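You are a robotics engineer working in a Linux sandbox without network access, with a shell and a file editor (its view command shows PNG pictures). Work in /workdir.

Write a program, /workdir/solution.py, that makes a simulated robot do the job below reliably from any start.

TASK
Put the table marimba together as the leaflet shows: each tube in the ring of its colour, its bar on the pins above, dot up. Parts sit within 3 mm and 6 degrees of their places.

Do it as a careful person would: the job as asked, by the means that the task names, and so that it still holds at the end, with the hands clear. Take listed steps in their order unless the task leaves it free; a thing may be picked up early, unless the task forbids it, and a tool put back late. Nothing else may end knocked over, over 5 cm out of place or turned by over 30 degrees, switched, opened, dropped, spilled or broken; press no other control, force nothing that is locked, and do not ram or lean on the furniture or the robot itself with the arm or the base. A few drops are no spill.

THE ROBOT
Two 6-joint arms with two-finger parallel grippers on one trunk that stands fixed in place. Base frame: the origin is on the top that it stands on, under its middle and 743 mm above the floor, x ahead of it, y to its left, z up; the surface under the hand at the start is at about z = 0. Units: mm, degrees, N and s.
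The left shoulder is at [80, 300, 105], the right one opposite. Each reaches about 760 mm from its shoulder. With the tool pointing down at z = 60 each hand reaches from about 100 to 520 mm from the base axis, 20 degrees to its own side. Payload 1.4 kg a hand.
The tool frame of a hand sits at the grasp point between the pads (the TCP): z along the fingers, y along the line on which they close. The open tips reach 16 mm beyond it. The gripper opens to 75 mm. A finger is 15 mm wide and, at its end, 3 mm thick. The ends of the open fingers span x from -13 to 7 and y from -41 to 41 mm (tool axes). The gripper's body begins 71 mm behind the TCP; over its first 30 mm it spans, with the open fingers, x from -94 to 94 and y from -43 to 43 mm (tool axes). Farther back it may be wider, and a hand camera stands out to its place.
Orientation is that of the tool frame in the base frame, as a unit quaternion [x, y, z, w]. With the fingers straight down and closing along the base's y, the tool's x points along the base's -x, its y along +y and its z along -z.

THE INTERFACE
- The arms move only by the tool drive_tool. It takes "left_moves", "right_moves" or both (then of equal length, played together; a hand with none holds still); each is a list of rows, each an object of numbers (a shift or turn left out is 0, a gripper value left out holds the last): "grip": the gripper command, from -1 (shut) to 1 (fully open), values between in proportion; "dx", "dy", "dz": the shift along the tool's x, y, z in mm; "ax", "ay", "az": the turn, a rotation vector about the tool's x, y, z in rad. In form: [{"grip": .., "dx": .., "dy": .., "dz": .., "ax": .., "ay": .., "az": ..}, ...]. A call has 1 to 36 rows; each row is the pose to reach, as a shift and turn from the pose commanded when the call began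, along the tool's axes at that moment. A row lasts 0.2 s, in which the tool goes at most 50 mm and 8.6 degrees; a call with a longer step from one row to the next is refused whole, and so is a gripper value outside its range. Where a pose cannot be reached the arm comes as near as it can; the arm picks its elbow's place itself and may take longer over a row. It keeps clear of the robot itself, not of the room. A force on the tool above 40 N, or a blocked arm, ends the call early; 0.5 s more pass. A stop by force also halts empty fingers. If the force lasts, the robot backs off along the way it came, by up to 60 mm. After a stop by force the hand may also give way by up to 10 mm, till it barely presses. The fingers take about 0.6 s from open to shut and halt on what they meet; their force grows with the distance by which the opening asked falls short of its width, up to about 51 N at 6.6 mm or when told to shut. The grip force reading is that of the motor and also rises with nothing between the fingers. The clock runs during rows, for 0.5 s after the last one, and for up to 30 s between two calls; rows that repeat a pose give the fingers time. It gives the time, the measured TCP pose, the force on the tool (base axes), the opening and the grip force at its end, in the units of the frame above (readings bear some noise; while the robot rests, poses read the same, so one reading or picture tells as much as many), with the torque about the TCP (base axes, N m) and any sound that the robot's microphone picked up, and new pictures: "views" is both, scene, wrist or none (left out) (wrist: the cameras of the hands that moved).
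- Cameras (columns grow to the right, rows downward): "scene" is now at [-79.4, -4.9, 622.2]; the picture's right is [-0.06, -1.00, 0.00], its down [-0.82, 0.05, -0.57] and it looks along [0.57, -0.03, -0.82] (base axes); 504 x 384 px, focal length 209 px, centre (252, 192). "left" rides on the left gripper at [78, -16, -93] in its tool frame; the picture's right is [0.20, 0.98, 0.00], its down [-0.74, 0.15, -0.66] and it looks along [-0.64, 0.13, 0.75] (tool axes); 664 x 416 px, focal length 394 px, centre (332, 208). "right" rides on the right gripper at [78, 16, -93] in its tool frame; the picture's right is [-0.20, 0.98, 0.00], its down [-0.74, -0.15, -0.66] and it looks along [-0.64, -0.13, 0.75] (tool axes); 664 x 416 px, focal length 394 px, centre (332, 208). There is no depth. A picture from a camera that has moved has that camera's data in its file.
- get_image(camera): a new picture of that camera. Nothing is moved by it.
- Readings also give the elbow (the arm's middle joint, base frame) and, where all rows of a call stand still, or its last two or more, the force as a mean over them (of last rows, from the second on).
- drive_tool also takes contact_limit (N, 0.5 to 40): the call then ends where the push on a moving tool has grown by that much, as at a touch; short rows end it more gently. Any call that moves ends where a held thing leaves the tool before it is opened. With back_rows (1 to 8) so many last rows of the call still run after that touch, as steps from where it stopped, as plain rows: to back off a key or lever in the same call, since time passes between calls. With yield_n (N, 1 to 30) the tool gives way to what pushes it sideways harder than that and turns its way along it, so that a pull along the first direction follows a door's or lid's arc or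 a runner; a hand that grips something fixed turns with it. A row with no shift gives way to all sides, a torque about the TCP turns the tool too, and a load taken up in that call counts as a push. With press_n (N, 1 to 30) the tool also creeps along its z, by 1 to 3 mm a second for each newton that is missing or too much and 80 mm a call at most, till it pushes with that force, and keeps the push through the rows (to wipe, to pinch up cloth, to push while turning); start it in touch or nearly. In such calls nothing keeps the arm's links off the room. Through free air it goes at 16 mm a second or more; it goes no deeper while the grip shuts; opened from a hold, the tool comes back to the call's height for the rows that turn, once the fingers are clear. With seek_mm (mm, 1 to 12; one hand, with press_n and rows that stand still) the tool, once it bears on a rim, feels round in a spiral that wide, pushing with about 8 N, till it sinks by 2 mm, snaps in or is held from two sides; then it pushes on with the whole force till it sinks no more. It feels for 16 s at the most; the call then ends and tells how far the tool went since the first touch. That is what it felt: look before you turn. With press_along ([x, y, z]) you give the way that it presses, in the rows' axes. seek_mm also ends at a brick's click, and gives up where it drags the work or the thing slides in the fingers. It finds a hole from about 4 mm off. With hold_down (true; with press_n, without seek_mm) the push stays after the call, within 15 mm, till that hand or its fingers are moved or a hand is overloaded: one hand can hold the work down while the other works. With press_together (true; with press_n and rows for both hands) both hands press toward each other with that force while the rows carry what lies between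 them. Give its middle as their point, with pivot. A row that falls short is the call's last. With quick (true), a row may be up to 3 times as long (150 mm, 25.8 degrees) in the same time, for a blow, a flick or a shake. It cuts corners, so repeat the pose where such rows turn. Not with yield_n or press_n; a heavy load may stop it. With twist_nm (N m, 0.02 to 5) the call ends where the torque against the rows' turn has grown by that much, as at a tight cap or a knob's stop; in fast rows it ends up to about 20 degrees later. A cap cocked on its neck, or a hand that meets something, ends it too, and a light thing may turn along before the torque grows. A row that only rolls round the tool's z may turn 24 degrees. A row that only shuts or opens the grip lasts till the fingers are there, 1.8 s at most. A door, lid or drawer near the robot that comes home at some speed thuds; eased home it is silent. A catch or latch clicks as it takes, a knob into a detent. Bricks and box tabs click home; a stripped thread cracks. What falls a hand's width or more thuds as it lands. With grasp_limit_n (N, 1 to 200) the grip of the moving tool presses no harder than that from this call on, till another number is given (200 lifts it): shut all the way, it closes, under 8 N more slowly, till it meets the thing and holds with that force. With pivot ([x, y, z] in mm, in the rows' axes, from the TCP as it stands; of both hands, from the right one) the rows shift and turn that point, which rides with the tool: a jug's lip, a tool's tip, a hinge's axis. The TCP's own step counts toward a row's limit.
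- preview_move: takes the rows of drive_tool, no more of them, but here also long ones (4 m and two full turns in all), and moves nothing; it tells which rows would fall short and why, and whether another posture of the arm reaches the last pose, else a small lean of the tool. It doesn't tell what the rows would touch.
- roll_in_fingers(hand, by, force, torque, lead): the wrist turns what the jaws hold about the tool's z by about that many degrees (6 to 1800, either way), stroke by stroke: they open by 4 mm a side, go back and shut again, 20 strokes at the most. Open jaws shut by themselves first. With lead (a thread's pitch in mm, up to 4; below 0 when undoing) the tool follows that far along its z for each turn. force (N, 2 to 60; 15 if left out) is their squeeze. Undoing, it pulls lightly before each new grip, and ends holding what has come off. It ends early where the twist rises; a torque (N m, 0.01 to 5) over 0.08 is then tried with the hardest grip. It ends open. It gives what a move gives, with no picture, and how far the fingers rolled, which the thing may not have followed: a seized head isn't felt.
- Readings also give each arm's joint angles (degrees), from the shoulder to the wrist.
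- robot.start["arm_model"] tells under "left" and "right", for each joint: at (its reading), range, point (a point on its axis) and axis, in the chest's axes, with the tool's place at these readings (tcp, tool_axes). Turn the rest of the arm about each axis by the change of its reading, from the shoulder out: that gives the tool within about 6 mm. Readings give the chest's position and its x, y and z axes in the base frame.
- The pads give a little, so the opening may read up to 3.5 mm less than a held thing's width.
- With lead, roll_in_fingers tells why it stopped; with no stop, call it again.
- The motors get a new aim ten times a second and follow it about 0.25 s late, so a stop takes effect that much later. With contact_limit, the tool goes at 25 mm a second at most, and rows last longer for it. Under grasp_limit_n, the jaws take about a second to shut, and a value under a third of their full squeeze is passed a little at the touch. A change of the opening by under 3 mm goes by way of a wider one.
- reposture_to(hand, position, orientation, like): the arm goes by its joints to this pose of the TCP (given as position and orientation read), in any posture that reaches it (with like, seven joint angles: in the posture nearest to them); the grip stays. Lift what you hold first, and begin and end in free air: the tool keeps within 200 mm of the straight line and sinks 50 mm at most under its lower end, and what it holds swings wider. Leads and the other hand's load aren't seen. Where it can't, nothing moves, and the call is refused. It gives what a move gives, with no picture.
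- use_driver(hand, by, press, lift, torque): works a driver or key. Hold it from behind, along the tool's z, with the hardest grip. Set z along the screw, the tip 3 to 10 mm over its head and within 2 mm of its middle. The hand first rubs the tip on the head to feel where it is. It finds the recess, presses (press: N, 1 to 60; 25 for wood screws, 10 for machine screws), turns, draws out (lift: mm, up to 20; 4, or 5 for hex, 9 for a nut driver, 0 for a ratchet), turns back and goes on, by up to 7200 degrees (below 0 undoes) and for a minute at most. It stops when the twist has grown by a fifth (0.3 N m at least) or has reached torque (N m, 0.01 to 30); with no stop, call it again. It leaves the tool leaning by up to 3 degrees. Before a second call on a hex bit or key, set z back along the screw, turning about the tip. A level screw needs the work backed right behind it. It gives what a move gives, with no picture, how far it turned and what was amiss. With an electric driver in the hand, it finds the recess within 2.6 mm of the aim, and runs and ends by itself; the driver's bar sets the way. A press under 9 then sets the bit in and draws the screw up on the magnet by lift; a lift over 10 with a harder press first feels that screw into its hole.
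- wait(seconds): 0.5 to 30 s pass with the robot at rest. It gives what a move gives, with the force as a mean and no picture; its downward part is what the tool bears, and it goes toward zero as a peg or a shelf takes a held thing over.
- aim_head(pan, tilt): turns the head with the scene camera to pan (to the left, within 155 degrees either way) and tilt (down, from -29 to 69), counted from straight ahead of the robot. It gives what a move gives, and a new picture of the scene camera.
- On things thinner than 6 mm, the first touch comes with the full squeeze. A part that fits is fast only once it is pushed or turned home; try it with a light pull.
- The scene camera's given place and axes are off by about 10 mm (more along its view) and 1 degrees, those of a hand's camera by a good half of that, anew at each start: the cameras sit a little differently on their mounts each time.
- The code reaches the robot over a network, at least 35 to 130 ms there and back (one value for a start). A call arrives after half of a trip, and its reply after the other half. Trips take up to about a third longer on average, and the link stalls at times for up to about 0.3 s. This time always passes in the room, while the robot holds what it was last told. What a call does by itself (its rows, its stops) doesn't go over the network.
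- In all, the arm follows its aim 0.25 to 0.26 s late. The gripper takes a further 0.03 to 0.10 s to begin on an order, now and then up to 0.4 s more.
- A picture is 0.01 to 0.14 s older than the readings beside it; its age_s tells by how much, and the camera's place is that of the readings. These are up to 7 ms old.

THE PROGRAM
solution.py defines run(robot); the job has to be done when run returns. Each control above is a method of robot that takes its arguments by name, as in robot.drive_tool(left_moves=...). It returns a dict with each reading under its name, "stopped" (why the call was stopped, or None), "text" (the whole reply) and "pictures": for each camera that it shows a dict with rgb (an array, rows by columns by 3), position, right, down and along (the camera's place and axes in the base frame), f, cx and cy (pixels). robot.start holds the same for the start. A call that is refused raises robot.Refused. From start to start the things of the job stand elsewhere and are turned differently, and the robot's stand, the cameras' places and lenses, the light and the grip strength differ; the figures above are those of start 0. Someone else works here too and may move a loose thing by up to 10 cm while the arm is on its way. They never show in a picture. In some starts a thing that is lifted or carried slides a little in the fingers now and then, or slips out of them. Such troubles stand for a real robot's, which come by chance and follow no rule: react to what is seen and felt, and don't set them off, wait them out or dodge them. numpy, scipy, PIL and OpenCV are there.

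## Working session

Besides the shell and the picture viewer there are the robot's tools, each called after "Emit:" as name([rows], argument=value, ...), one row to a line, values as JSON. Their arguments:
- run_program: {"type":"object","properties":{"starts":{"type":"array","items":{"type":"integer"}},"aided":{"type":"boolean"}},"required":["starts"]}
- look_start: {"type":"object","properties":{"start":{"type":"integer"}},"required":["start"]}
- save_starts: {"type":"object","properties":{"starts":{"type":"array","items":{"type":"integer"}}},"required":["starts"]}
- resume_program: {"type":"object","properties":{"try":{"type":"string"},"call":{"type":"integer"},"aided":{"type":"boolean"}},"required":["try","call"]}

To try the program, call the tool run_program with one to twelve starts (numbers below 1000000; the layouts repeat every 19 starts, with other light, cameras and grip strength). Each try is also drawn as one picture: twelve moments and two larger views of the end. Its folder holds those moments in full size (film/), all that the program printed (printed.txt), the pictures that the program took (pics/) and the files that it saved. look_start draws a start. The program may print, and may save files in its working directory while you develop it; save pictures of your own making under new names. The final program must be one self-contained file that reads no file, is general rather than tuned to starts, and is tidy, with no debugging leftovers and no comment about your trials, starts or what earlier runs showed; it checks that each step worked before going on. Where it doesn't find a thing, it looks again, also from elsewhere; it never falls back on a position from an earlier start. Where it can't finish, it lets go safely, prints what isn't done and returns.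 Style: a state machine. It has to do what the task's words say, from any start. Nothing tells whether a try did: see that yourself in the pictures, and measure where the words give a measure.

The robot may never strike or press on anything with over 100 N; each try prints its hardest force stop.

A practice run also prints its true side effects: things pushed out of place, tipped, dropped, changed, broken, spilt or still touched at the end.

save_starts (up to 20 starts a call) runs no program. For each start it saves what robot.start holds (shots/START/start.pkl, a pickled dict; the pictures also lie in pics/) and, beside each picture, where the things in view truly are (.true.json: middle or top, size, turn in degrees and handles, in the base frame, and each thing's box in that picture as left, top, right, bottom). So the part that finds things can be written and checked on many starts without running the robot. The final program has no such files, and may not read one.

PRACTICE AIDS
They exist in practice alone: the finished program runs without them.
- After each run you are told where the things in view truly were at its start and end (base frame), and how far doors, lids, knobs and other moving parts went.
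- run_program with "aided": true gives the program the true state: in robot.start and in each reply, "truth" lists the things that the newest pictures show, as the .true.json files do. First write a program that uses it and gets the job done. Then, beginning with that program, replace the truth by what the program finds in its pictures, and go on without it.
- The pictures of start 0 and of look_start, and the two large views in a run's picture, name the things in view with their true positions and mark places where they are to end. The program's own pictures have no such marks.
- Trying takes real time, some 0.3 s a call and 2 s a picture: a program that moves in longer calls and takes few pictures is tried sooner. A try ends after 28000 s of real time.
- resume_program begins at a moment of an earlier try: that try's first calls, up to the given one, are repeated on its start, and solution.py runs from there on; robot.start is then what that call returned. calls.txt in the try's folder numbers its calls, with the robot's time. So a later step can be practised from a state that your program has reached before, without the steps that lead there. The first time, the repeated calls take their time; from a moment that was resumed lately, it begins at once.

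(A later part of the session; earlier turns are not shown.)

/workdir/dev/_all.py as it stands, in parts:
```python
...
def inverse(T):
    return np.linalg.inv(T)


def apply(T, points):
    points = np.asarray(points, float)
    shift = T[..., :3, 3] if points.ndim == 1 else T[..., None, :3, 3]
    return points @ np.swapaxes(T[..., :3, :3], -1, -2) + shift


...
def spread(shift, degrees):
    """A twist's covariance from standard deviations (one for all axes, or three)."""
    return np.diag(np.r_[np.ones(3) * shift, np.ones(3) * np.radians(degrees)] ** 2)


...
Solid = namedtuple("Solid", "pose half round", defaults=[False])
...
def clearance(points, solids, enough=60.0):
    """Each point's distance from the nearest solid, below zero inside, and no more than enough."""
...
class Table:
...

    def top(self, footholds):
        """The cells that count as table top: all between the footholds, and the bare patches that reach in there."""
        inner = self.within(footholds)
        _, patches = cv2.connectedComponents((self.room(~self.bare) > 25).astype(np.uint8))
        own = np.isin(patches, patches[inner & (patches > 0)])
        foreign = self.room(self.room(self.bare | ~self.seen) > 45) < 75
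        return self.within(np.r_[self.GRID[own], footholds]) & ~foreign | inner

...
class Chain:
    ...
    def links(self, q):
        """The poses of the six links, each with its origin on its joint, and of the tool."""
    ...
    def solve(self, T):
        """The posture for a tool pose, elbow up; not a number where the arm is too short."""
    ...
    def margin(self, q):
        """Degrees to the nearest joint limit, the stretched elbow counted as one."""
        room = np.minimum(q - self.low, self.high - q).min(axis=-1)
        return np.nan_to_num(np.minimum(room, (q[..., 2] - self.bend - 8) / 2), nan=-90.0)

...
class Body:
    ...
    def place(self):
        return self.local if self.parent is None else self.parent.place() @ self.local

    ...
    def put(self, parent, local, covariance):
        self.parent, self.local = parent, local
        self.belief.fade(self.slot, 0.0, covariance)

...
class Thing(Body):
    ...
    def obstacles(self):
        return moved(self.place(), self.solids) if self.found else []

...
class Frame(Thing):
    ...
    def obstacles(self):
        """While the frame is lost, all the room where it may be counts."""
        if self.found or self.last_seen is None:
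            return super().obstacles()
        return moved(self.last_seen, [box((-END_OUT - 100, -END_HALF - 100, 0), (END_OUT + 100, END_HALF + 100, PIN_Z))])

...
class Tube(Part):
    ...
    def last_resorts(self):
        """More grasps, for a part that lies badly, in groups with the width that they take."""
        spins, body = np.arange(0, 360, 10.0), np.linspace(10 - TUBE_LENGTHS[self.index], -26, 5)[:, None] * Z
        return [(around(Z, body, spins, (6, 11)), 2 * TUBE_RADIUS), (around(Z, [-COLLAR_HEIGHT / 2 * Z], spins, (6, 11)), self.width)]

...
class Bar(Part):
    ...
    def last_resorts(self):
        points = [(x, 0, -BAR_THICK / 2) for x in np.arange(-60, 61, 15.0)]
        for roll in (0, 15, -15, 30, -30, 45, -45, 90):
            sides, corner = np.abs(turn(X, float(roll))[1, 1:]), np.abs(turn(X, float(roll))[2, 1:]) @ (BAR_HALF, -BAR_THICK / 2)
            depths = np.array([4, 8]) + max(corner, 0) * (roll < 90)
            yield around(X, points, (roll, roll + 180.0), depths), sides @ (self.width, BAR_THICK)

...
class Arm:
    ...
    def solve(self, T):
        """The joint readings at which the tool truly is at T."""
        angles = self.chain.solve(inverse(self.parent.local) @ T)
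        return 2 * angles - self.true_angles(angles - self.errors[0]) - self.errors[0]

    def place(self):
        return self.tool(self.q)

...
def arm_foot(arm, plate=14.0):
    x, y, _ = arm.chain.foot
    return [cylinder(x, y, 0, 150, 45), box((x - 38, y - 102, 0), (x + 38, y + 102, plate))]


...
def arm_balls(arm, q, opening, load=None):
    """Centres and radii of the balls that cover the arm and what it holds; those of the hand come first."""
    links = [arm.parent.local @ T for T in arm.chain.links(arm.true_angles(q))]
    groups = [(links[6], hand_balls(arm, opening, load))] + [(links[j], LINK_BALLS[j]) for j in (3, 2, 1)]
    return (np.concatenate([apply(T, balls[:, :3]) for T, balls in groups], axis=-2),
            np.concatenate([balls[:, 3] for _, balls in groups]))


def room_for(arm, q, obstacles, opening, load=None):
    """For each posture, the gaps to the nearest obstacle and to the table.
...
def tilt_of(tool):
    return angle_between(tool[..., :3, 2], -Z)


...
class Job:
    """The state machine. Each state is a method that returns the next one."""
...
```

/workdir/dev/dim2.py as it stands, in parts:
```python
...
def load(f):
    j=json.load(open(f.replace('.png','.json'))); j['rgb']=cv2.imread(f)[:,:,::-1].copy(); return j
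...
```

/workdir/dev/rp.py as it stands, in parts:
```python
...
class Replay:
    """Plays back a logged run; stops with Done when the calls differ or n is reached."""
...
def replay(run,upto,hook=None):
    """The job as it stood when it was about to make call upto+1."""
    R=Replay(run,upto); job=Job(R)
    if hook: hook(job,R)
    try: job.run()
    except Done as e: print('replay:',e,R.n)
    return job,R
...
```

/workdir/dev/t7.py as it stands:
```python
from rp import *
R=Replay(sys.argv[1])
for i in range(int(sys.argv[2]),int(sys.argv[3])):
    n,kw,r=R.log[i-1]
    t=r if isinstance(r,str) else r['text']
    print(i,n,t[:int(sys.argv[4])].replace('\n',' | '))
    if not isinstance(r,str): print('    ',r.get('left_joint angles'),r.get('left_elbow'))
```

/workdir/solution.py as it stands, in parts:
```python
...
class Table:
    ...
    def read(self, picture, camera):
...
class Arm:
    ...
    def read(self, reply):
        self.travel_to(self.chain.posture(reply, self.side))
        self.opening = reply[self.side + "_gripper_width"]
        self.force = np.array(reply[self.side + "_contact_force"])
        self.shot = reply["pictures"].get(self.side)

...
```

View /workdir/view/a.png

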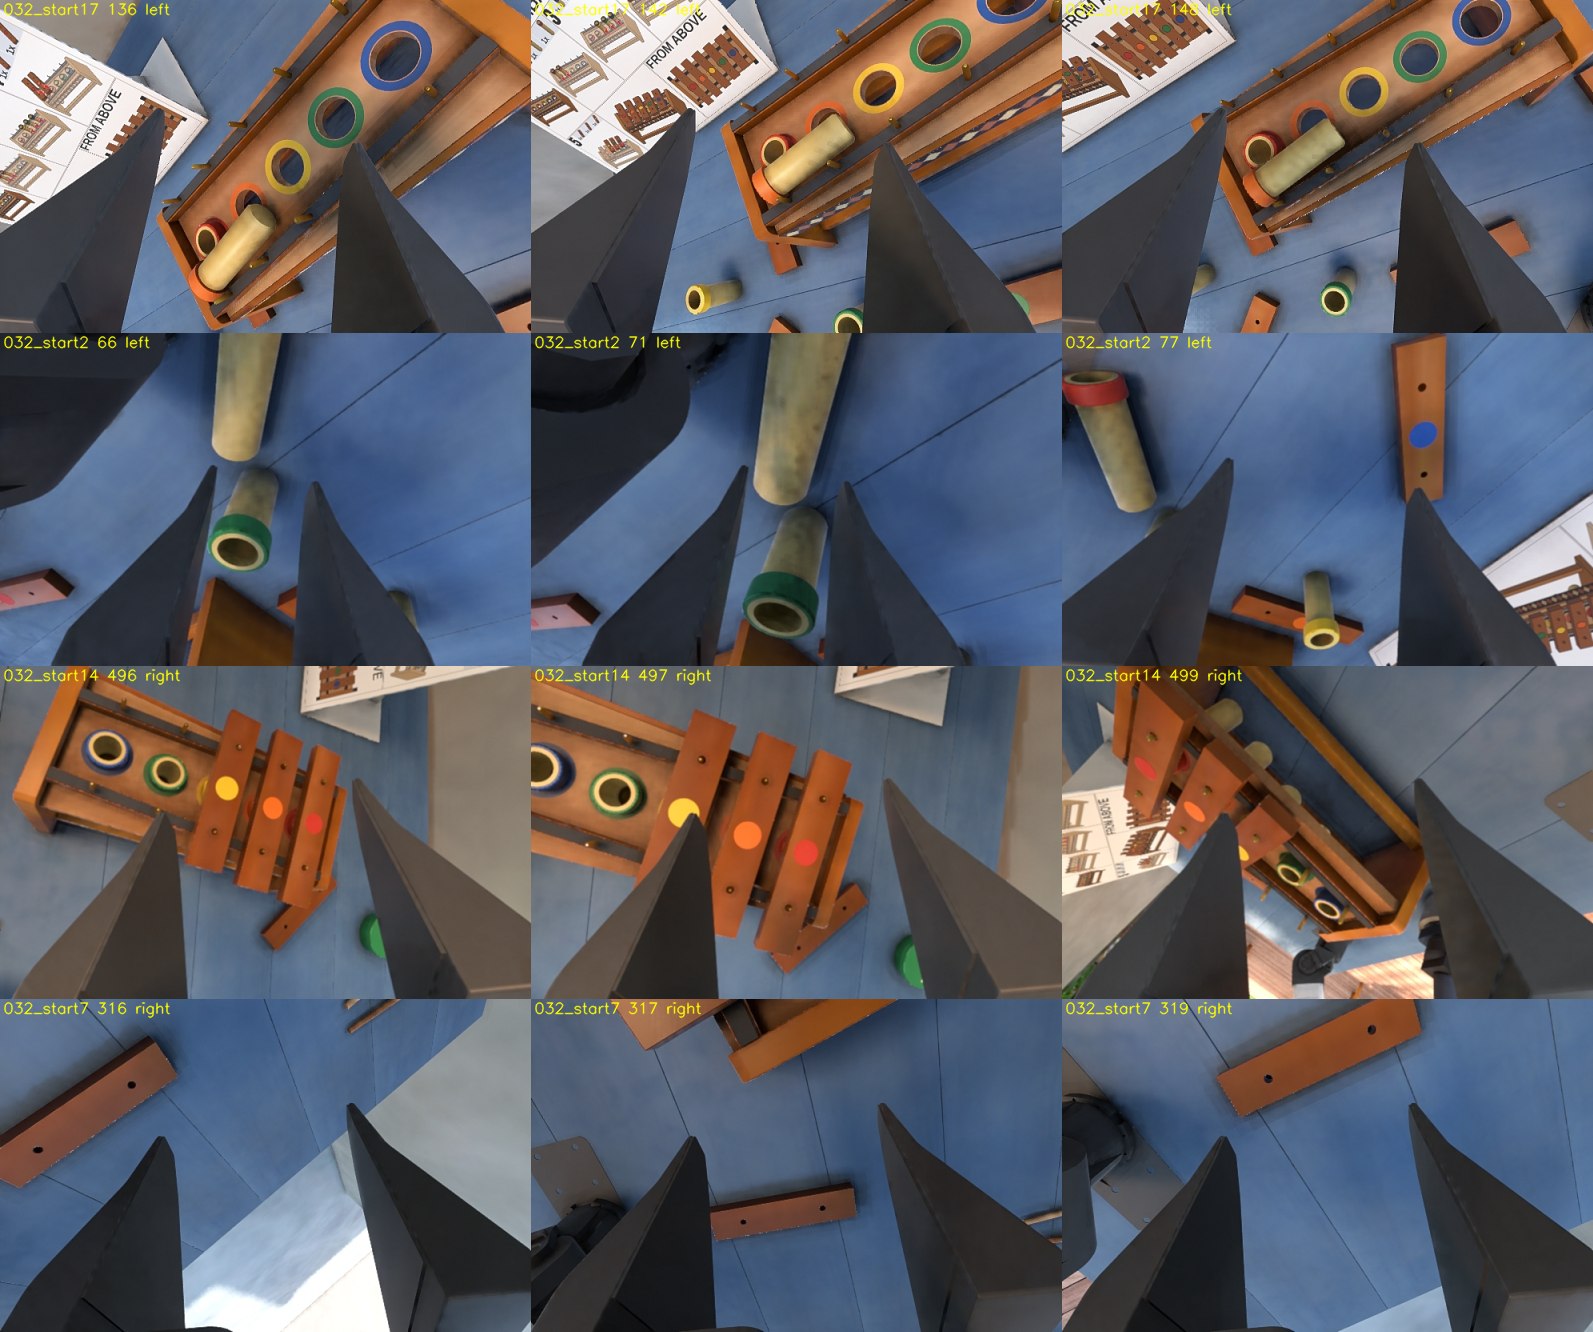

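```bash
cd /workdir/dev; python t7.py 032_start2 67 73 900 | grep -o "^[0-9]* [a-z_]*\|left_position: [^|]*\|left hand[^|]*\|left_joint[^|]*" | paste -s -d' ' | sed 's/ \([0-9]* [dg][re]\)/\n\1/g'; grep -v "track" ../runs/032_start2/trace.txt | sed -n '/FORCED/,$p' | grep "fetch\|FOUND" | cut -c1-120 | head -24;  grep -v "track" ../runs/032_start17/trace.txt | sed -n '/FORCED/,$p' | grep "fetch\|FOUND\|!!" | cut -c1-120 | head -14; sed -n 1,130p ../src/30_models.py
```

```text
67 drive_tool left_position: [156.2, 307.7, 61.9]  left_joint angles: [5.3, -22.7, 0.0, 138.4, 74.2, 84.3, -49.2]  left hand out of reach, approached as far as the arm can: row 4 (row 4: the arm would meet the robot's body; short by 11.0 mm and 1.0 degrees)   
68 drive_tool left_position: [156.1, 307.7, 61.9]  left_joint angles: [5.3, -22.6, 0.0, 138.4, 74.2, 84.3, -49.2]  left hand out of reach, approached as far as the arm can: row 2 (row 2: the arm would meet the robot's body; short by 7.0 mm and 1.0 degrees)   
69 drive_tool left_position: [155.7, 307.6, 61.6]  left_joint angles: [5.3, -22.6, 0.0, 138.4, 74.2, 84.2, -49.1]  left hand out of reach, approached as far as the arm can: row 2 (row 2: the arm would meet the robot's body; short by 4.0 mm and 1.0 degrees)   
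70 drive_tool left_position: [155.2, 307.5, 62.2]  left_joint angles: [5.4, -22.6, 0.0, 138.4, 74.3, 84.3, -49.0]  left hand out of reach, approached as far as the arm can: row 2 (row 2: the arm would meet the robot's body; short by 7.0 mm and 1.0 degrees)   
71 get_image  
72 drive_tool left_position: [155.2, 307.3, 62.2]  left_joint angles: [5.5, -22.6, 0.0, 138.4, 74.3, 84.3, -49.0]  left hand out of reach, approached as far as the arm can: row 1 (row 1: the arm would meet the robot's body; short by 3.0 mm and 0.0 degrees)   
     [56 289s] FOUND red tube q 0.97 s 24 err [ 0.2 -1.1  6.9]
     [62 311s] FOUND red tube q 0.99 s 73 err [1.9 4.1 1. ]
[64 320s] fetch red tube left cost 6.9 pitch 90 seat
!! [72 336s] fetch: the fingers do not get around the red tube
[76 345s] fetch red tube left cost 20.6 pitch 78 seat
!! [81 358s] fetch: the fingers do not get around the red tube
[85 367s] fetch red tube left cost 44.3 pitch 90 seat
!! [91 384s] fetch: the fingers do not get around the red tube
[95 392s] fetch red tube left cost 69.5 pitch 90 seat
!! [101 407s] fetch: the fingers do not get around the red tube
[105 416s] fetch red tube left cost 94.5 pitch 90 seat
!! [110 431s] fetch: the fingers do not get around the red tube
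[114 440s] fetch red tube left cost 113.1 pitch 90 seat
!! [119 454s] fetch: the fingers do not get around the red tube
[123 462s] fetch red tube left cost 138.0 pitch 90 seat
!! [130 481s] fetch: the fingers do not get around the red tube
[134 490s] fetch red tube left cost 168.2 pitch 90 seat
!! [139 503s] fetch: the fingers do not get around the red tube
[143 512s] fetch red tube left cost 193.1 pitch 90 seat
!! [148 525s] fetch: the fingers do not get around the red tube
     [158 560s] FOUND red tube q 1.00 s 46 err [2.7 6.3 2.4]
     [164 584s] FOUND red tube q 0.94 s 58 err [4.1 3.6 4.4]
[166 593s] fetch red tube left cost 98.5 pitch 66 seat
!! [174 608s] fetch: the fingers do not get around the red tube
!! [42 208s] seat: FORCED red tube
     [48 225s] FOUND red tube q 0.89 s 22 err [  8.9  14.9 -12.5]
!! [50 234s] choose: no hand can take the red tube to its place
     [54 249s] FOUND red tube q 0.96 s 36 err [0.2 7.1 1.9]
[56 258s] fetch red tube left cost 6.3 pitch 126 seat
[78 312s] fetch red tube right cost 15.0 pitch 55 spot [230. -50.]
[96 362s] fetch red tube left cost 7.5 pitch 25 seat
!! [117 412s] The red tube is in place.
[117 412s] fetch orange tube left cost 5.6 pitch 20 seat
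!! [130 443s] seat: FORCED orange tube
     [136 460s] FOUND orange tube q 0.96 s 54 err [-0.7  2.9  1.9]
!! [138 468s] choose: no hand can take the orange tube to its place
     [142 482s] FOUND orange tube q 0.97 s 55 err [-0.9  4.   1.5]
!! [144 492s] choose: no hand can take the orange tube to its place


# ---------------------------------------------------------------- what the things look like

def lab_of(*rgb):
    return to_lab([[rgb]])[0, 0].astype(float)


PAINT = (lab_of(215, 55, 50), lab_of(240, 120, 55), lab_of(230, 195, 60), lab_of(55, 145, 95), lab_of(50, 90, 180))
TABLE, SHELF, OAK = lab_of(85, 115, 160), lab_of(195, 140, 100), lab_of(185, 110, 45)
ROSEWOOD, FELT, BAMBOO = lab_of(150, 80, 50), lab_of(70, 68, 72), lab_of(165, 145, 95)
CREAM, BORE, HOLE = lab_of(225, 195, 135), lab_of(85, 60, 25), lab_of(40, 20, 15)
BRASS_STEP, FELT_STEP = np.array([0.0, -0.45, 1.0]), np.array([-1.6, -0.5, -0.4])


def seat_x(i):
    return PITCH * (i - 2)


def rail_y(x):
    return NODE * np.interp(x, (-10 * PITCH, 10 * PITCH), (BAR_LENGTHS[2] + 110, BAR_LENGTHS[2] - 110))


def frame_solids():
    """The shelf, and on each side a stretcher, an end board and a rail."""
    solids = [box((-END_IN, -SHELF_HALF, SHELF_Z - 18), (END_IN, SHELF_HALF, SHELF_Z))]
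    for side in (1, -1):
        solids.append(Solid(pose((0, side * 57, 20.5)), np.array([END_IN, 9, 9])))
        middle = side * (END_IN + END_OUT) / 2
        solids.append(Solid(pose((middle, 0, END_Z / 2)), np.array([(END_OUT - END_IN) / 2, END_HALF, END_Z / 2])))
        slant = np.degrees(np.arctan2(side * (rail_y(PITCH) - rail_y(0)), PITCH))
        solids.append(Solid(flat_pose(0, side * rail_y(0), (SHELF_Z + RAIL_Z) / 2, slant),
                            np.array([END_IN + 2, RAIL_HALF, (RAIL_Z - SHELF_Z) / 2])))
    return solids


FRAME_SOLIDS = frame_solids()
PINS = [cylinder(seat_x(i), side * rail_y(seat_x(i)), RAIL_Z, PIN_Z, PIN_RADIUS) for i in range(5) for side in (1, -1)]


def frame_edges(eye):
    parts = []
    for i in range(5):
        centre = (seat_x(i), 0, SHELF_Z)
        parts.append(circle(centre, RING_OUT, PAINT[i] - SHELF))
        parts.append(circle(centre, RING_IN, SHELF - PAINT[i], 24))
        for side in (1, -1):
            parts.append(flanks(eye, seat_x(i), side * rail_y(seat_x(i)), RAIL_Z + 2, PIN_Z - 4,
                                PIN_RADIUS, BRASS_STEP, 2.5))
    for side in (1, -1):
        for face in (1, -1):
            ends = [(x, side * rail_y(x) + face * RAIL_HALF, RAIL_Z) for x in (-END_IN, END_IN)]
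            parts.append(line(*ends, face * Y, FELT_STEP, 7))
        if side * eye[1] < SHELF_HALF:
            parts.append(line((-140, side * SHELF_HALF, SHELF_Z), (140, side * SHELF_HALF, SHELF_Z),
                              side * Y, SHELF - TABLE, 10))
        if side * eye[0] < END_OUT:
            parts.append(line((side * END_OUT, -72, END_Z), (side * END_OUT, 72, END_Z), side * X, OAK - TABLE, 7))
    model = joined(parts)
    return chosen(model, ~hidden(eye, model.points, FRAME_SOLIDS))


def tube_edges(eye, i):
    length = TUBE_LENGTHS[i]
    parts = [circle(0 * Z, TUBE_RADIUS, CREAM - PAINT[i]), circle(0 * Z, BORE_RADIUS, BORE - CREAM)]
    parts = parts if unit(eye)[2] > 0.15 else []
    body = flanks(eye, 0, 0, 6 - length, -COLLAR_HEIGHT - 2, TUBE_RADIUS, ANY, 4)
    ray = eye - body.points
    past = body.points + ray * ((-COLLAR_HEIGHT - body.points[:, 2:]) / ray[:, 2:])
    parts.append(chosen(body, np.hypot(past[:, 0], past[:, 1]) > COLLAR_RADIUS + 1))
    parts.append(flanks(eye, 0, 0, 2.5 - COLLAR_HEIGHT, -2.5, COLLAR_RADIUS, ANY, 2))
    rims = [(-0.4, COLLAR_RADIUS - 0.5, -np.sign(eye[2])), (0.4 - COLLAR_HEIGHT, COLLAR_RADIUS - 0.5, 1)]
    if unit(eye)[2] < 0.4:
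        rims.append((-length, FOOT_RADIUS, np.sign(eye[2] + length)))
    for z, radius, facing in rims:
        rim = circle(z * Z, radius, ANY)
        parts.append(chosen(rim, facing * (rim.outward * unit(eye - rim.points)).sum(axis=1) > 0.15))
    return joined(parts)


def collar_swatch(eye):
    """Points on the paint of a tube's collar."""
    top, side = circle(0 * Z, COLLAR_RADIUS - 1.3, ANY), circle(-COLLAR_HEIGHT / 2 * Z, COLLAR_RADIUS, ANY, 72)
    return np.vstack([top.points, side.points[side.outward @ unit(eye) > 0.2]])


DOT_SWATCH = circle(0 * Z, DOT_RADIUS / 2, ANY).points


def bar_edges(eye, i):
    half = np.array([BAR_LENGTHS[i] / 2, BAR_HALF])
    parts = [circle(0 * Z, DOT_RADIUS, PAINT[i] - ROSEWOOD)]
    for side in (1, -1):
        parts.append(circle(side * NODE * BAR_LENGTHS[i] * X, HOLE_RADIUS, HOLE - ROSEWOOD, 12))
        for k, (out, along) in enumerate(((side * X, Y), (side * Y, X))):
            middle = out * half[k] - (BAR_THICK - 1.1 if eye @ out > half[k] else 0) * Z
            parts.append(line(middle - along * (half[1 - k] - 3), middle + along * (half[1 - k] - 3), out, ANY, 4))
    return joined(parts)


# A finger's corners: x, distance outward from its pad, z.
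FINGER = np.array([[6.8, 3.0, 15.4], [7.0, 7.6, -11.2], [7.0, 27.5, -58.8], [7.0, 27.5, -72.0],
                   [-4.1, 0.1, 15.8], [-16.6, 0.1, 2.0], [-50.9, 2.4, -35.7], [-98.0, 4.0, -52.0],
                   [7.2, -0.3, 15.7], [7.0, 0.0, -11.2], [7.0, 0.0, -72.0], [-29.0, 1.0, -11.2]])
FINGER_GREY = lab_of(62, 60, 64)


def finger(side, opening):
    return (FINGER + opening / 2 * Y) * [1, side, 1]


def finger_edges(opening):
    """The outline of the open fingers as their own camera sees it."""
    parts = []
    for side in (1, -1):
        corner = finger(side, opening)
        for a, b, outward in ((0, 1, side * Y), (1, 2, side * Y), (4, 5, -X), (5, 6, -X), (0, 8, Z)):
            parts.append(line(0.88 * corner[a] + 0.12 * corner[b], 0.2 * corner[a] + 0.8 * corner[b], outward, -X, 2))
    return joined(parts)


def hand_hulls(opening):
    hulls = [corners(box((-94, -60, -80), (14, 60, -71)))]
    for side in (1, -1):
        corner = finger(side, opening)
        hulls += [corner[[0, 1, 4, 5, 8, 9, 11]], corner[[1, 2, 3, 6, 7, 9, 10, 11]]]
    return hulls


# Balls (x, y, z, radius) that cover a finger, with y counted outward from its pad, and the rest of the hand.
```

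```bash
cd /workdir/dev; cat > snap.py <<'E'
"""snap.py RUN N: pickles the job as it stood before call N+1 (replayed with the run's own code) as plain poses"""
from rp import *
job,R=replay(sys.argv[1],int(sys.argv[2])); w=job.work
pickle.dump(dict(start=R.start,known={t.name:t.place() for t in w.things if t.found},seated=[p.name for p in w.frame.seated],fences=[tuple(s) for s in w.fences],
  table={k:getattr(w.table,k) for k in('seen','bare','pale','wooden')},footholds=w.footholds,arms=[(a.q,a.errors,a.parent.local,a.camera.local) for a in w.arms],truth=R.truth),open(f'/tmp/snap_{sys.argv[1]}.pkl','wb'))
E
cat > sn.py <<'E'
from lib import *
def restore(run):
    d=pickle.load(open(f'/tmp/snap_{run}.pkl','rb')); job=Job(type('R',(),dict(start=d['start']))); w=job.work
    for t in w.things:
        if t.name in d['known']: t.local=d['known'][t.name]; t.found=True
    for p in w.parts:
        if p.name in d['seated']: p.put(w.frame,p.seat,spread(1,1)); w.frame.seated.append(p)
    w.fences=[Solid(*s) for s in d['fences']]; w.footholds=d['footholds']
    for k,v in d['table'].items(): setattr(w.table,k,v)
    for a,(q,e,p,c) in zip(w.arms,d['arms']): a.q=a.PARKED.copy(); a.errors=e; a.parent.local=p; a.camera.local=c; a.opening=75.
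    return job,w,d
E
(OLD=032_start17 python snap.py 032_start17 137 | tail -1) & (OLD=032_start2 python snap.py 032_start2 63 | tail -1) & (OLD=032_start7 python snap.py 032_start7 315 | tail -1) &  (OLD=032_start14 python snap.py 032_start14 495 | tail -1) ; wait; nproc
cat > t14.py <<'E'
from sn import *
job,w,d=restore('032_start17'); part=w.parts[1]; P=job.planner
print(inverse(w.frame.place())@part.place())
for arm in w.arms:
  for grasps,width in part.last_resorts():
    at=part.place()@grasps; q=arm.solve(at); ok=(arm.chain.margin(q)>2)&(tilt_of(at)<67)
    gap,h=room_for(arm,q[ok],w.obstacles(arm,part),width+9); o=np.argsort(-gap)[:4]
    print(arm.side,ok.sum(),gap[o].round(1),[apply(inverse(w.frame.place()),T[:3,3]).round().tolist() for T in at[ok][o]],tilt_of(at[ok][o]).round())
job,w,d=restore('032_start2'); arm=w.arms[0]; q=np.array([5.3,-22.7,138.4,74.2,84.3,-49.2]); c,r=arm_balls(arm,q,50.); L=arm.chain.links(q)
print(arm.chain.foot,L[1][:3,3])
for z in (0,65,130): g=np.linalg.norm(c-apply(L[1],z*Z),axis=1)-r; print(z,g[:38].argmin(),g[:38].min())
g=clearance(c,arm_foot(arm)[:1],200.)-r; print(g[:38].argmin(),g[:38].min(),c[37])
E
python t14.py
```

```text
replay: differs at 59: drive_tool vs get_image 59
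replay: differs at 40: drive_tool vs get_image 40
replay: differs at 40: drive_tool vs get_image 40
replay: differs at 71: drive_tool vs get_image 71
2
[[ -0.6   -0.8    0.   416.35]
 [  0.8   -0.6    0.   -26.13]
 [  0.     0.     1.    94.18]
 [  0.     0.     0.     1.  ]]
left 758 [42. 42. 42. 42.] [[412.0, -26.0, 12.0], [413.0, -25.0, 14.0], [409.0, -29.0, 74.0], [407.0, -24.0, 58.0]] [66. 42. 54. 66.]
left 138 [42. 42. 42. 42.] [[414.0, -24.0, 91.0], [413.0, -24.0, 89.0], [410.0, -22.0, 93.0], [410.0, -22.0, 93.0]] [42. 66. 54. 54.]
right 1012 [42. 42. 42. 42.] [[415.0, -23.0, 72.0], [413.0, -20.0, 76.0], [413.0, -19.0, 74.0], [415.0, -22.0, 71.0]] [42. 42. 54. 54.]
right 180 [42. 42. 42. 42.] [[412.0, -21.0, 95.0], [414.0, -23.0, 91.0], [414.0, -24.0, 91.0], [422.0, -30.0, 95.0]] [42. 42. 42. 42.]
[ 59.8 300.1 105.1] [ 79.72 298.25 105.1 ]
0 21 50.607331274359986
65 21 79.03519517753917
130 37 111.3483293017627
21 21.086245901268654 [119.13 382.99 166.9 ]
```

```bash
cd /workdir/dev; cat > snap.py <<'E'
"""snap.py RUN N: pickles the job as it stood before call N+1 (replayed with the run's own code) as plain poses"""
from rp import *
import rp
def full_replay(run,n):
    R=Replay(run,n); g={'__name__':'sol'}; exec(open(R.dir+'/solution.py').read(),g); J=[]
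    init=g['Job'].__init__
    def i2(s,r): init(s,r); J.append(s)
    g['Job'].__init__=i2; g['_print']=lambda *a:None; g['_pk']=type('P',(),dict(dump=staticmethod(lambda *a:None))); here=os.getcwd(); os.chdir('/tmp')
    try: g['run'](R)
    except Done as e: print('replay:',e,R.n)
    os.chdir(here); return J[0],R,g
if __name__=='__main__':
  job,R,g=full_replay(sys.argv[1],int(sys.argv[2])); w=job.work
  pickle.dump(dict(start=R.start,known={t.name:t.place() for t in w.things if t.found},seated=[p.name for p in w.frame.seated],fences=[tuple(s) for s in w.fences],
  table={k:getattr(w.table,k) for k in('seen','bare','pale','wooden')},footholds=w.footholds,arms=[(a.q,a.errors,a.parent.local,a.camera.local) for a in w.arms],truth=R.truth),open(f'/tmp/snap_{sys.argv[1]}.pkl','wb'))
E
(python snap.py 032_start17 137 | tail -1; python snap.py 032_start7 315 | tail -1 ) & (python snap.py 032_start2 63 | tail -1;  python snap.py 032_start14 495 | tail -1) ; wait; python t14.py
```

```text
replay: end 63
replay: end 137
replay: end 315
replay: end 495
[[   0.14   -0.07   -0.99 -128.29]
 [  -0.4     0.91   -0.12  -31.91]
 [   0.9     0.42    0.09  149.45]
 [   0.      0.      0.      1.  ]]
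left 926 [ 0.2 -0.1 -0.9 -1.2] [[-100.0, -27.0, 157.0], [-98.0, -27.0, 156.0], [-98.0, -27.0, 156.0], [-84.0, -25.0, 154.0]] [18. 30. 30. 30.]
left 170 [ 0.7 -0.4 -0.9 -1.4] [[-119.0, -30.0, 158.0], [-121.0, -32.0, 159.0], [-119.0, -32.0, 158.0], [-121.0, -32.0, 159.0]] [18.  7. 18.  7.]
right 42 [-1.6 -4.3 -4.5 -5.1] [[-52.0, -19.0, 148.0], [-56.0, -21.0, 146.0], [-52.0, -21.0, 149.0], [-38.0, -19.0, 147.0]] [58. 58. 55. 55.]
right 0 [] [] []
[ 59.8 300.1 105.1] [ 79.72 298.25 105.1 ]
0 21 48.676962964932244
65 21 77.70246438599287
130 37 110.18037807525761
21 19.29099951883009 [117.19 382.53 166.  ]
```

```bash
cd /workdir; cat src/35_detect.py
```

```text
# ---------------------------------------------------------------- finding things anywhere in a picture

# A tint is (log red/green, log blue/green), which light and shade leave much as it is.
PAINT_TINTS = np.array([[1.03, -0.15], [0.68, -0.70], [0.20, -1.0], [-0.68, -0.43], [-0.48, 0.52]])
CREAM_TINT, BAMBOO_TINT, ROSEWOOD_TINT = np.array([[0.12, -0.35], [0.14, -0.45], [0.55, -0.48]])


def tints(rgb):
    """The tint and, as a third value, the log of the brightness."""
    r, g, b = np.moveaxis(np.log(np.asarray(rgb, np.float32) + 8), -1, 0)
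    return np.stack([r - g, b - g, (r + g + b) / 3], axis=-1)


def likeness(colours, tint, width):
    return np.exp(-0.5 * ((colours[..., :2] - tint) ** 2).sum(axis=-1) / width ** 2)


def woodiness(colours):
    return np.clip((colours[..., 0] - colours[..., 1] - 0.25) / 0.35, 0, 1) * (colours[..., 0] > 0.15)


def paints(colours):
    """How much each colour is like each of the five paints in hue, which glare leaves as it is."""
    hues = [np.degrees(np.arctan2(c[..., 1], c[..., 0])) for c in (colours[..., None, :], PAINT_TINTS)]
    strength = np.clip(np.hypot(colours[..., :1], colours[..., 1:2]) / np.hypot(*PAINT_TINTS.T) * 2.5 - 0.5, 0, 1)
    return strength * np.exp(-0.5 * (wrap(hues[0] - hues[1]) / (12, 12, 13, 22, 28)) ** 2)


def paint_at(picture, T, points):
    """The index of the paint that most of the points show, or None."""
    uv = picture.project(apply(T, points))
    u, v = np.round(uv[picture.open_at(uv)]).astype(int).T
    votes = paints(tints(picture.rgb[v, u])).sum(axis=0)
    return int(votes.argmax()) if votes.max() > 0.3 * len(u) > 0 else None


class Overhead:
    """A picture redrawn as if seen from straight above, true to scale at one height."""

    def __init__(self, picture, camera, z, step=2.0):
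        self.eye, self.step = camera[:3, 3], step
        reach = np.clip(1.9 * (self.eye[2] - z), 50, 850)
        span = np.arange(-reach, reach, step)
        x, y = np.meshgrid(self.eye[0] + span, self.eye[1] + span, indexing="ij")
        points = np.dstack([x, y, np.full_like(x, z)])
        Q = apply(inverse(camera), points)
        uv = picture.project(Q).astype(np.float32)
        seen = picture.open_at(uv) & (Q[..., 2] > 30) & (np.hypot(*np.meshgrid(span, span)) < reach)
        left, top, width, height = cv2.boundingRect(seen.astype(np.uint8))
        crop = np.s_[top:top + max(height, 2), left:left + max(width, 2)]
        self.points, self.seen = points[crop], seen[crop].astype(np.float32)
        self.colours = cv2.remap(tints(picture.rgb), uv[crop], None, cv2.INTER_LINEAR)

    def ring(self, inner, outer, values=None):
        """Around each place, the mean colour or value between two radii; zero where most is unseen."""
        values = self.colours if values is None else values[..., None].astype(np.float32)
        span = self.step * np.arange(-int(outer / self.step) - 1, int(outer / self.step) + 2)
        radius = np.hypot(*np.meshgrid(span, span))
        kernel = np.clip(np.minimum(radius - inner, outer - radius) / self.step + 0.5, 0, 1)
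        sums = cv2.filter2D(np.dstack([values * self.seen[..., None], self.seen]), -1, kernel / kernel.sum(),
                            borderType=cv2.BORDER_CONSTANT)
        return np.squeeze(sums[..., :-1] / np.maximum(sums[..., -1:], 0.1) * (sums[..., -1:] > 0.55))

    def cell(self, point):
        return tuple(np.round((point - self.points[0, 0])[:2] / self.step).astype(int))

    def at(self, values, xy):
        """The values at places on the plane; zero outside."""
        index = ((xy[..., :2] - self.points[0, 0, :2]) / self.step).astype(np.float32)
        flat = index.reshape(len(index), -1, 2)
        return cv2.remap(values.astype(np.float32), flat[..., 1], flat[..., 0], cv2.INTER_LINEAR).reshape(xy.shape[:-1])

    def peaks(self, score, least, most=8):
        """The places of the best local maxima."""
        size = int(20 / self.step) | 1
        score = score.astype(np.float32)
        i, j = np.nonzero((score >= cv2.dilate(score, np.ones((size, size), np.uint8))) & (score > least))
        order = np.argsort(-score[i, j])[:most]
        return self.points[i[order], j[order]]

    def raised(self, point, z):
        """Where the ray through a place on the plane meets another height."""
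        return self.eye + (point - self.eye) * (z - self.eye[2]) / (point[2] - self.eye[2])


def spot_tubes(picture, camera):
    """Guesses (colour index, pose) at standing tubes: a pale rim around a dark bore."""
    view = Overhead(picture, camera, np.mean(TUBE_LENGTHS))
    bore, rim = view.ring(-2, 9), view.ring(12, 14.5)
    score = np.clip(rim[..., 2] - bore[..., 2], 0, 1) * (bore[..., 2] > 0) * likeness(rim, CREAM_TINT, 0.3)
    for point in view.peaks(score, 0.25):
        for i, length in enumerate(TUBE_LENGTHS):
            T = pose(view.raised(point, length))
            if paint_at(picture, inverse(camera) @ T, collar_swatch(view.eye - T[:3, 3])) == i:
                yield i, T


def tube_probes(length):
    """Points in and around a tube that is seen from its x side, with weights for bamboo and for paint there."""
    across = ((-19, -0.5), (-11, 0.35), (0, 0.3), (11, 0.35), (19, -0.5))
    probes = [(0, y, z, weight / 6, 0) for z in np.linspace(4 - length, -20, 6) for y, weight in across]
    probes += [(x, 0, -length - 9, -0.1, 0) for x in (-10, 10)] + [(0, y, -7, 0, -0.1) for y in (-23, 23)]
    probes += [(*point, -0.06, 0.1) for point in turn(Z, np.arange(-60, 61, 30.0)) @ (COLLAR_RADIUS, 0, -7)]
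    return np.split(np.array(probes), [3], axis=1)


def spot_fallen_tubes(picture, camera, i, z):
    """Guesses at a tube that lies or leans at about that height: a strip of bamboo with its paint at one end.

    From each patch of bamboo, random steps of shrinking size improve the pixel, height, heading and slope.
    """
    def poses(states):
        rays = np.c_[(states[:, :2] - picture.centre) / picture.f, np.ones(len(states))] @ camera[:3, :3].T
        middles = camera[:3, 3] + rays * (states[:, 2:3] - camera[2, 3]) / np.minimum(rays[:, 2:], -0.2)
        axes = (turn(Z, states[:, 3]) @ turn(Y, states[:, 4]))[..., 0]
        sides = unit(np.cross(rays, axes))
        return pose(middles + axes * TUBE_LENGTHS[i] / 2, np.stack([np.cross(sides, axes), sides, axes], axis=-1))

    colours, rng = tints(cv2.GaussianBlur(picture.rgb, (0, 0), 1.0)), np.random.default_rng(0)
    bamboo = likeness(colours, BAMBOO_TINT, 0.16)
    maps = np.dstack([bamboo, paints(colours)[..., i] * (1 - bamboo)]) - 0.4
    maps = (maps * (picture.blind == 0)[..., None]).astype(np.float32)
    points, weights = tube_probes(TUBE_LENGTHS[i])
    patches = cv2.GaussianBlur(maps[..., 0], (0, 0), 9)
    v, u = np.nonzero((patches >= cv2.dilate(patches, np.ones((41, 41), np.uint8))) & (patches > 0.1))
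    for k in np.argsort(-patches[v, u])[:7]:
        states = np.array([(u[k], v[k], z, yaw, slope) for yaw in range(0, 360, 45) for slope in (-25, 0, 25)], float)
        for size in 0.72 ** np.arange(9):
            trials = states[:, None] + size * rng.normal(size=(len(states), 50, 5)) * (20, 20, 7, 20, 3)
            trials[:, 0] = states
            uv = picture.project(apply(inverse(camera) @ poses(trials.reshape(-1, 5)), points)).astype(np.float32)
            scores = (cv2.remap(maps, uv, None, cv2.INTER_LINEAR) * weights).sum(axis=(1, 2)).reshape(len(states), -1)
            states, scores = trials[np.arange(len(states)), scores.argmax(axis=1)], scores.max(axis=1)
        yield from poses(states[(scores > 0.55) & (scores >= np.sort(scores)[-8])])


def spot_bars(picture, camera, z=BAR_THICK):
    """Guesses (colour index, pose) at bars that lie dot up: a disc of paint on a strip of wood."""
    view = Overhead(picture, camera, z)
    wood = woodiness(view.colours) * view.seen
    dot, around = view.ring(-2, 9), view.ring(14, 16.5)
    squares = (view.colours ** 2).sum(axis=-1)
    mottled = view.ring(-2, 9, squares) + view.ring(14, 16.5, squares) - (dot ** 2 + around ** 2).sum(axis=-1)
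    contrast = ((dot - around) ** 2).sum(axis=-1)
    score = contrast / (contrast + np.abs(mottled) + 0.03) * view.ring(14, 16.5, wood) ** 2 * paints(dot).max(axis=-1)
    strip = np.array([(x, y, 0) for x in np.arange(-72, 73, 6.0) for y in (-27, -21, -15, -9, 9, 15, 21, 27)])
    for point in view.peaks(score * likeness(around, ROSEWOOD_TINT, 0.4), 0.15, 10):
        trials = flat_pose(*point, np.arange(0, 180, 2.0))
        agreement = view.at(wood - view.seen / 2, apply(trials, strip)) @ np.sign(BAR_HALF - np.abs(strip[:, 1]))
        T = trials[agreement.argmax()]
        yield paint_at(picture, inverse(camera) @ T, DOT_SWATCH), T


def spot_frame(picture, camera, covered):
    """Guesses at the frame's pose: the row of coloured rings, or dots at the covered seats, on wood."""
    view, upper = (Overhead(picture, camera, z, 3.0) for z in (SHELF_Z, RAIL_Z + BAR_THICK))
    marks = []
    for i, tint in enumerate(PAINT_TINTS):
        plane, inner, outer = (upper, -3, DOT_RADIUS) if i in covered else (view, RING_IN, RING_OUT)
        paint = likeness(plane.colours, tint, 0.25)
        mark = np.clip(plane.ring(inner, outer, paint) - plane.ring(outer + 3, outer + 9, paint), 0, 0.4)
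        marks.append(plane.at(cv2.dilate(mark, np.ones((3, 3), np.uint8)), view.points))
    wood = view.ring(-3, 45, woodiness(view.colours))
    marks = [((np.sqrt(mark) + 0.15) * wood).astype(np.float32) for mark in marks]
    best, best_yaw = np.zeros_like(wood), np.zeros_like(wood)
    for yaw in np.arange(0, 360, 3.0):
        shift = -turn(Z, yaw)[1::-1, 0] / view.step
        score = sum(cv2.warpAffine(mark, np.c_[np.eye(2), seat_x(i) * shift], mark.shape[::-1], flags=cv2.INTER_NEAREST)
                    for i, mark in enumerate(marks))
        best_yaw[score > best] = yaw
        best = np.maximum(best, score)
    for point in view.peaks(best, 1.0, 3):
        yield flat_pose(point[0], point[1], 0, best_yaw[view.cell(point)])


def spot_strips(picture, camera, z, length, width):
    """Poses on the table, x along the strip, at which something of that size stands out from the table's blue."""
    view = Overhead(picture, camera, z, 3.0)
    wood = (np.clip((view.colours[..., 0] - view.colours[..., 1]) / 0.3, -0.5, 0.5) * view.seen).astype(np.float32)
    span = view.step * np.arange(-int(length / 6) - 6, int(length / 6) + 7)
    grid = np.dstack(np.meshgrid(span, span, indexing="ij"))
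    yaws, scores = np.arange(0, 180, 6.0), []
    for yaw in yaws:
        along, across = np.moveaxis(np.abs(grid @ turn(Z, yaw)[:2, :2]) - (length / 2, width / 2), -1, 0)
        inside, beside = (along < 0) & (across < 0), (along < 0) & (np.abs(across - 10) < 6)
        kernel = inside / inside.sum() - beside / beside.sum()
        scores.append(cv2.filter2D(wood, -1, kernel, borderType=cv2.BORDER_CONSTANT))
    best, best_yaw = np.max(scores, axis=0), yaws[np.argmax(scores, axis=0)]
    for point in view.peaks(best, 0.55, 6):
        yield flat_pose(point[0], point[1], 0, best_yaw[view.cell(point)])
```

```bash
cd /workdir; ls -lt src | head -5; ls runs | tail -4; ls /tmp/snap_*; sed -n 1,84p src/20_fit.py
```

```text
total 140
-rw-r--r-- 1 agent agent 18286 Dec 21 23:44 70_job.py
-rw-r--r-- 1 agent agent 16915 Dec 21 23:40 65_planner.py
-rw-r--r-- 1 agent agent  8889 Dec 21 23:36 50_arm.py
-rw-r--r-- 1 agent agent  9458 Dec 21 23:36 60_workplace.py
032_start14
032_start17
032_start2
032_start7
/tmp/snap_032_start14.pkl
/tmp/snap_032_start17.pkl
/tmp/snap_032_start2.pkl
/tmp/snap_032_start7.pkl


# ---------------------------------------------------------------- fitting edge models to pictures

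# Edges hold, for each sample: its place, the edge's direction, the way out of the thing's surface,
# the colour step (Lab, inside less outside; zero where any step will do) and the length it stands for.
Edges = namedtuple("Edges", "points along outward step length")
Fit = namedtuple("Fit", "pose information quality support")
LAB_WEIGHTS = np.array([0.6, 1.0, 1.0], np.float32)
ANY = np.zeros(3)
SCENE_FIT, GOOD_FIT, SURE_FIT, LOOSE_FIT, ENOUGH_EDGES = 0.42, 0.55, 0.76, 0.84, 22.0


def edges(points, along, outward, step, length):
    n = len(points)
    columns = [np.broadcast_to(v, (n, 3)) for v in (points, along, outward, unit(step * LAB_WEIGHTS))]
    return Edges(*columns, np.full(n, length))


def joined(parts):
    return Edges(*(np.concatenate(column) for column in zip(*parts)))


def chosen(model, keep):
    return Edges(*(column[keep] for column in model))


def placed(T, model):
    R = T[:3, :3].T
    return Edges(apply(T, model.points), model.along @ R, model.outward @ R, model.step, model.length)


def line(start, end, outward, step, spacing=4.0):
    start, end = np.array(start, float), np.array(end, float)
    length = np.linalg.norm(end - start)
    n = max(1, int(round(length / spacing)))
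    points = start + (end - start) * ((np.arange(n) + 0.5) / n)[:, None]
    return edges(points, unit(end - start), outward, step, length / n)


def circle(centre, radius, step, n=36):
    a = np.arange(n) * 2 * np.pi / n
    out = np.stack([np.cos(a), np.sin(a), 0 * a], axis=1)
    return edges(np.array(centre) + radius * out, np.cross(Z, out), out, step, 2 * np.pi * radius / n)


def flanks(eye, x, y, low, high, radius, step, spacing):
    """The two outlines of an upright cylinder."""
    to_eye = np.array([eye[0] - x, eye[1] - y, 0.0])
    c = min(radius / max(np.linalg.norm(to_eye), 1e-6), 1.0)
    front = unit(to_eye)
    parts = []
    for side in (1, -1):
        out = c * front + side * np.sqrt(1 - c * c) * np.cross(Z, front)
        foot = np.array([x, y, 0.0]) + radius * out
        parts.append(line(foot + low * Z, foot + high * Z, out, step, spacing))
    return joined(parts)


def to_lab(rgb):
    return cv2.cvtColor(np.asarray(rgb, np.float32) / 255, cv2.COLOR_RGB2Lab)


class Picture:
    """One picture with its lens. Poses handed to it are those of a thing in the camera's axes."""

    def __init__(self, shot):
        self.rgb = np.asarray(shot["rgb"])
        self.size = np.array(self.rgb.shape[1::-1])
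        self.f, self.centre = shot["f"], np.array([shot["cx"], shot["cy"]]) - 0.5
        axes = np.array([shot["right"], shot["down"], shot["along"]]).T
        self.told = pose(shot["position"], Rotation.from_matrix(axes).as_matrix())
        self.lab = cv2.GaussianBlur(to_lab(self.rgb) * LAB_WEIGHTS, (0, 0), 0.6)
        self.blind = np.zeros(self.rgb.shape[:2], np.uint8)
        self._slopes = {}

    def project(self, Q):
        return self.f * Q[..., :2] / np.maximum(Q[..., 2:], 1.0) + self.centre

    def open_at(self, uv, border=3):
        inside = np.all((uv > border) & (uv < self.size - 1 - border), axis=-1)
        i = np.clip(uv, 0, self.size - 1).astype(int)
        return inside & (self.blind[i[..., 1], i[..., 0]] == 0)
```

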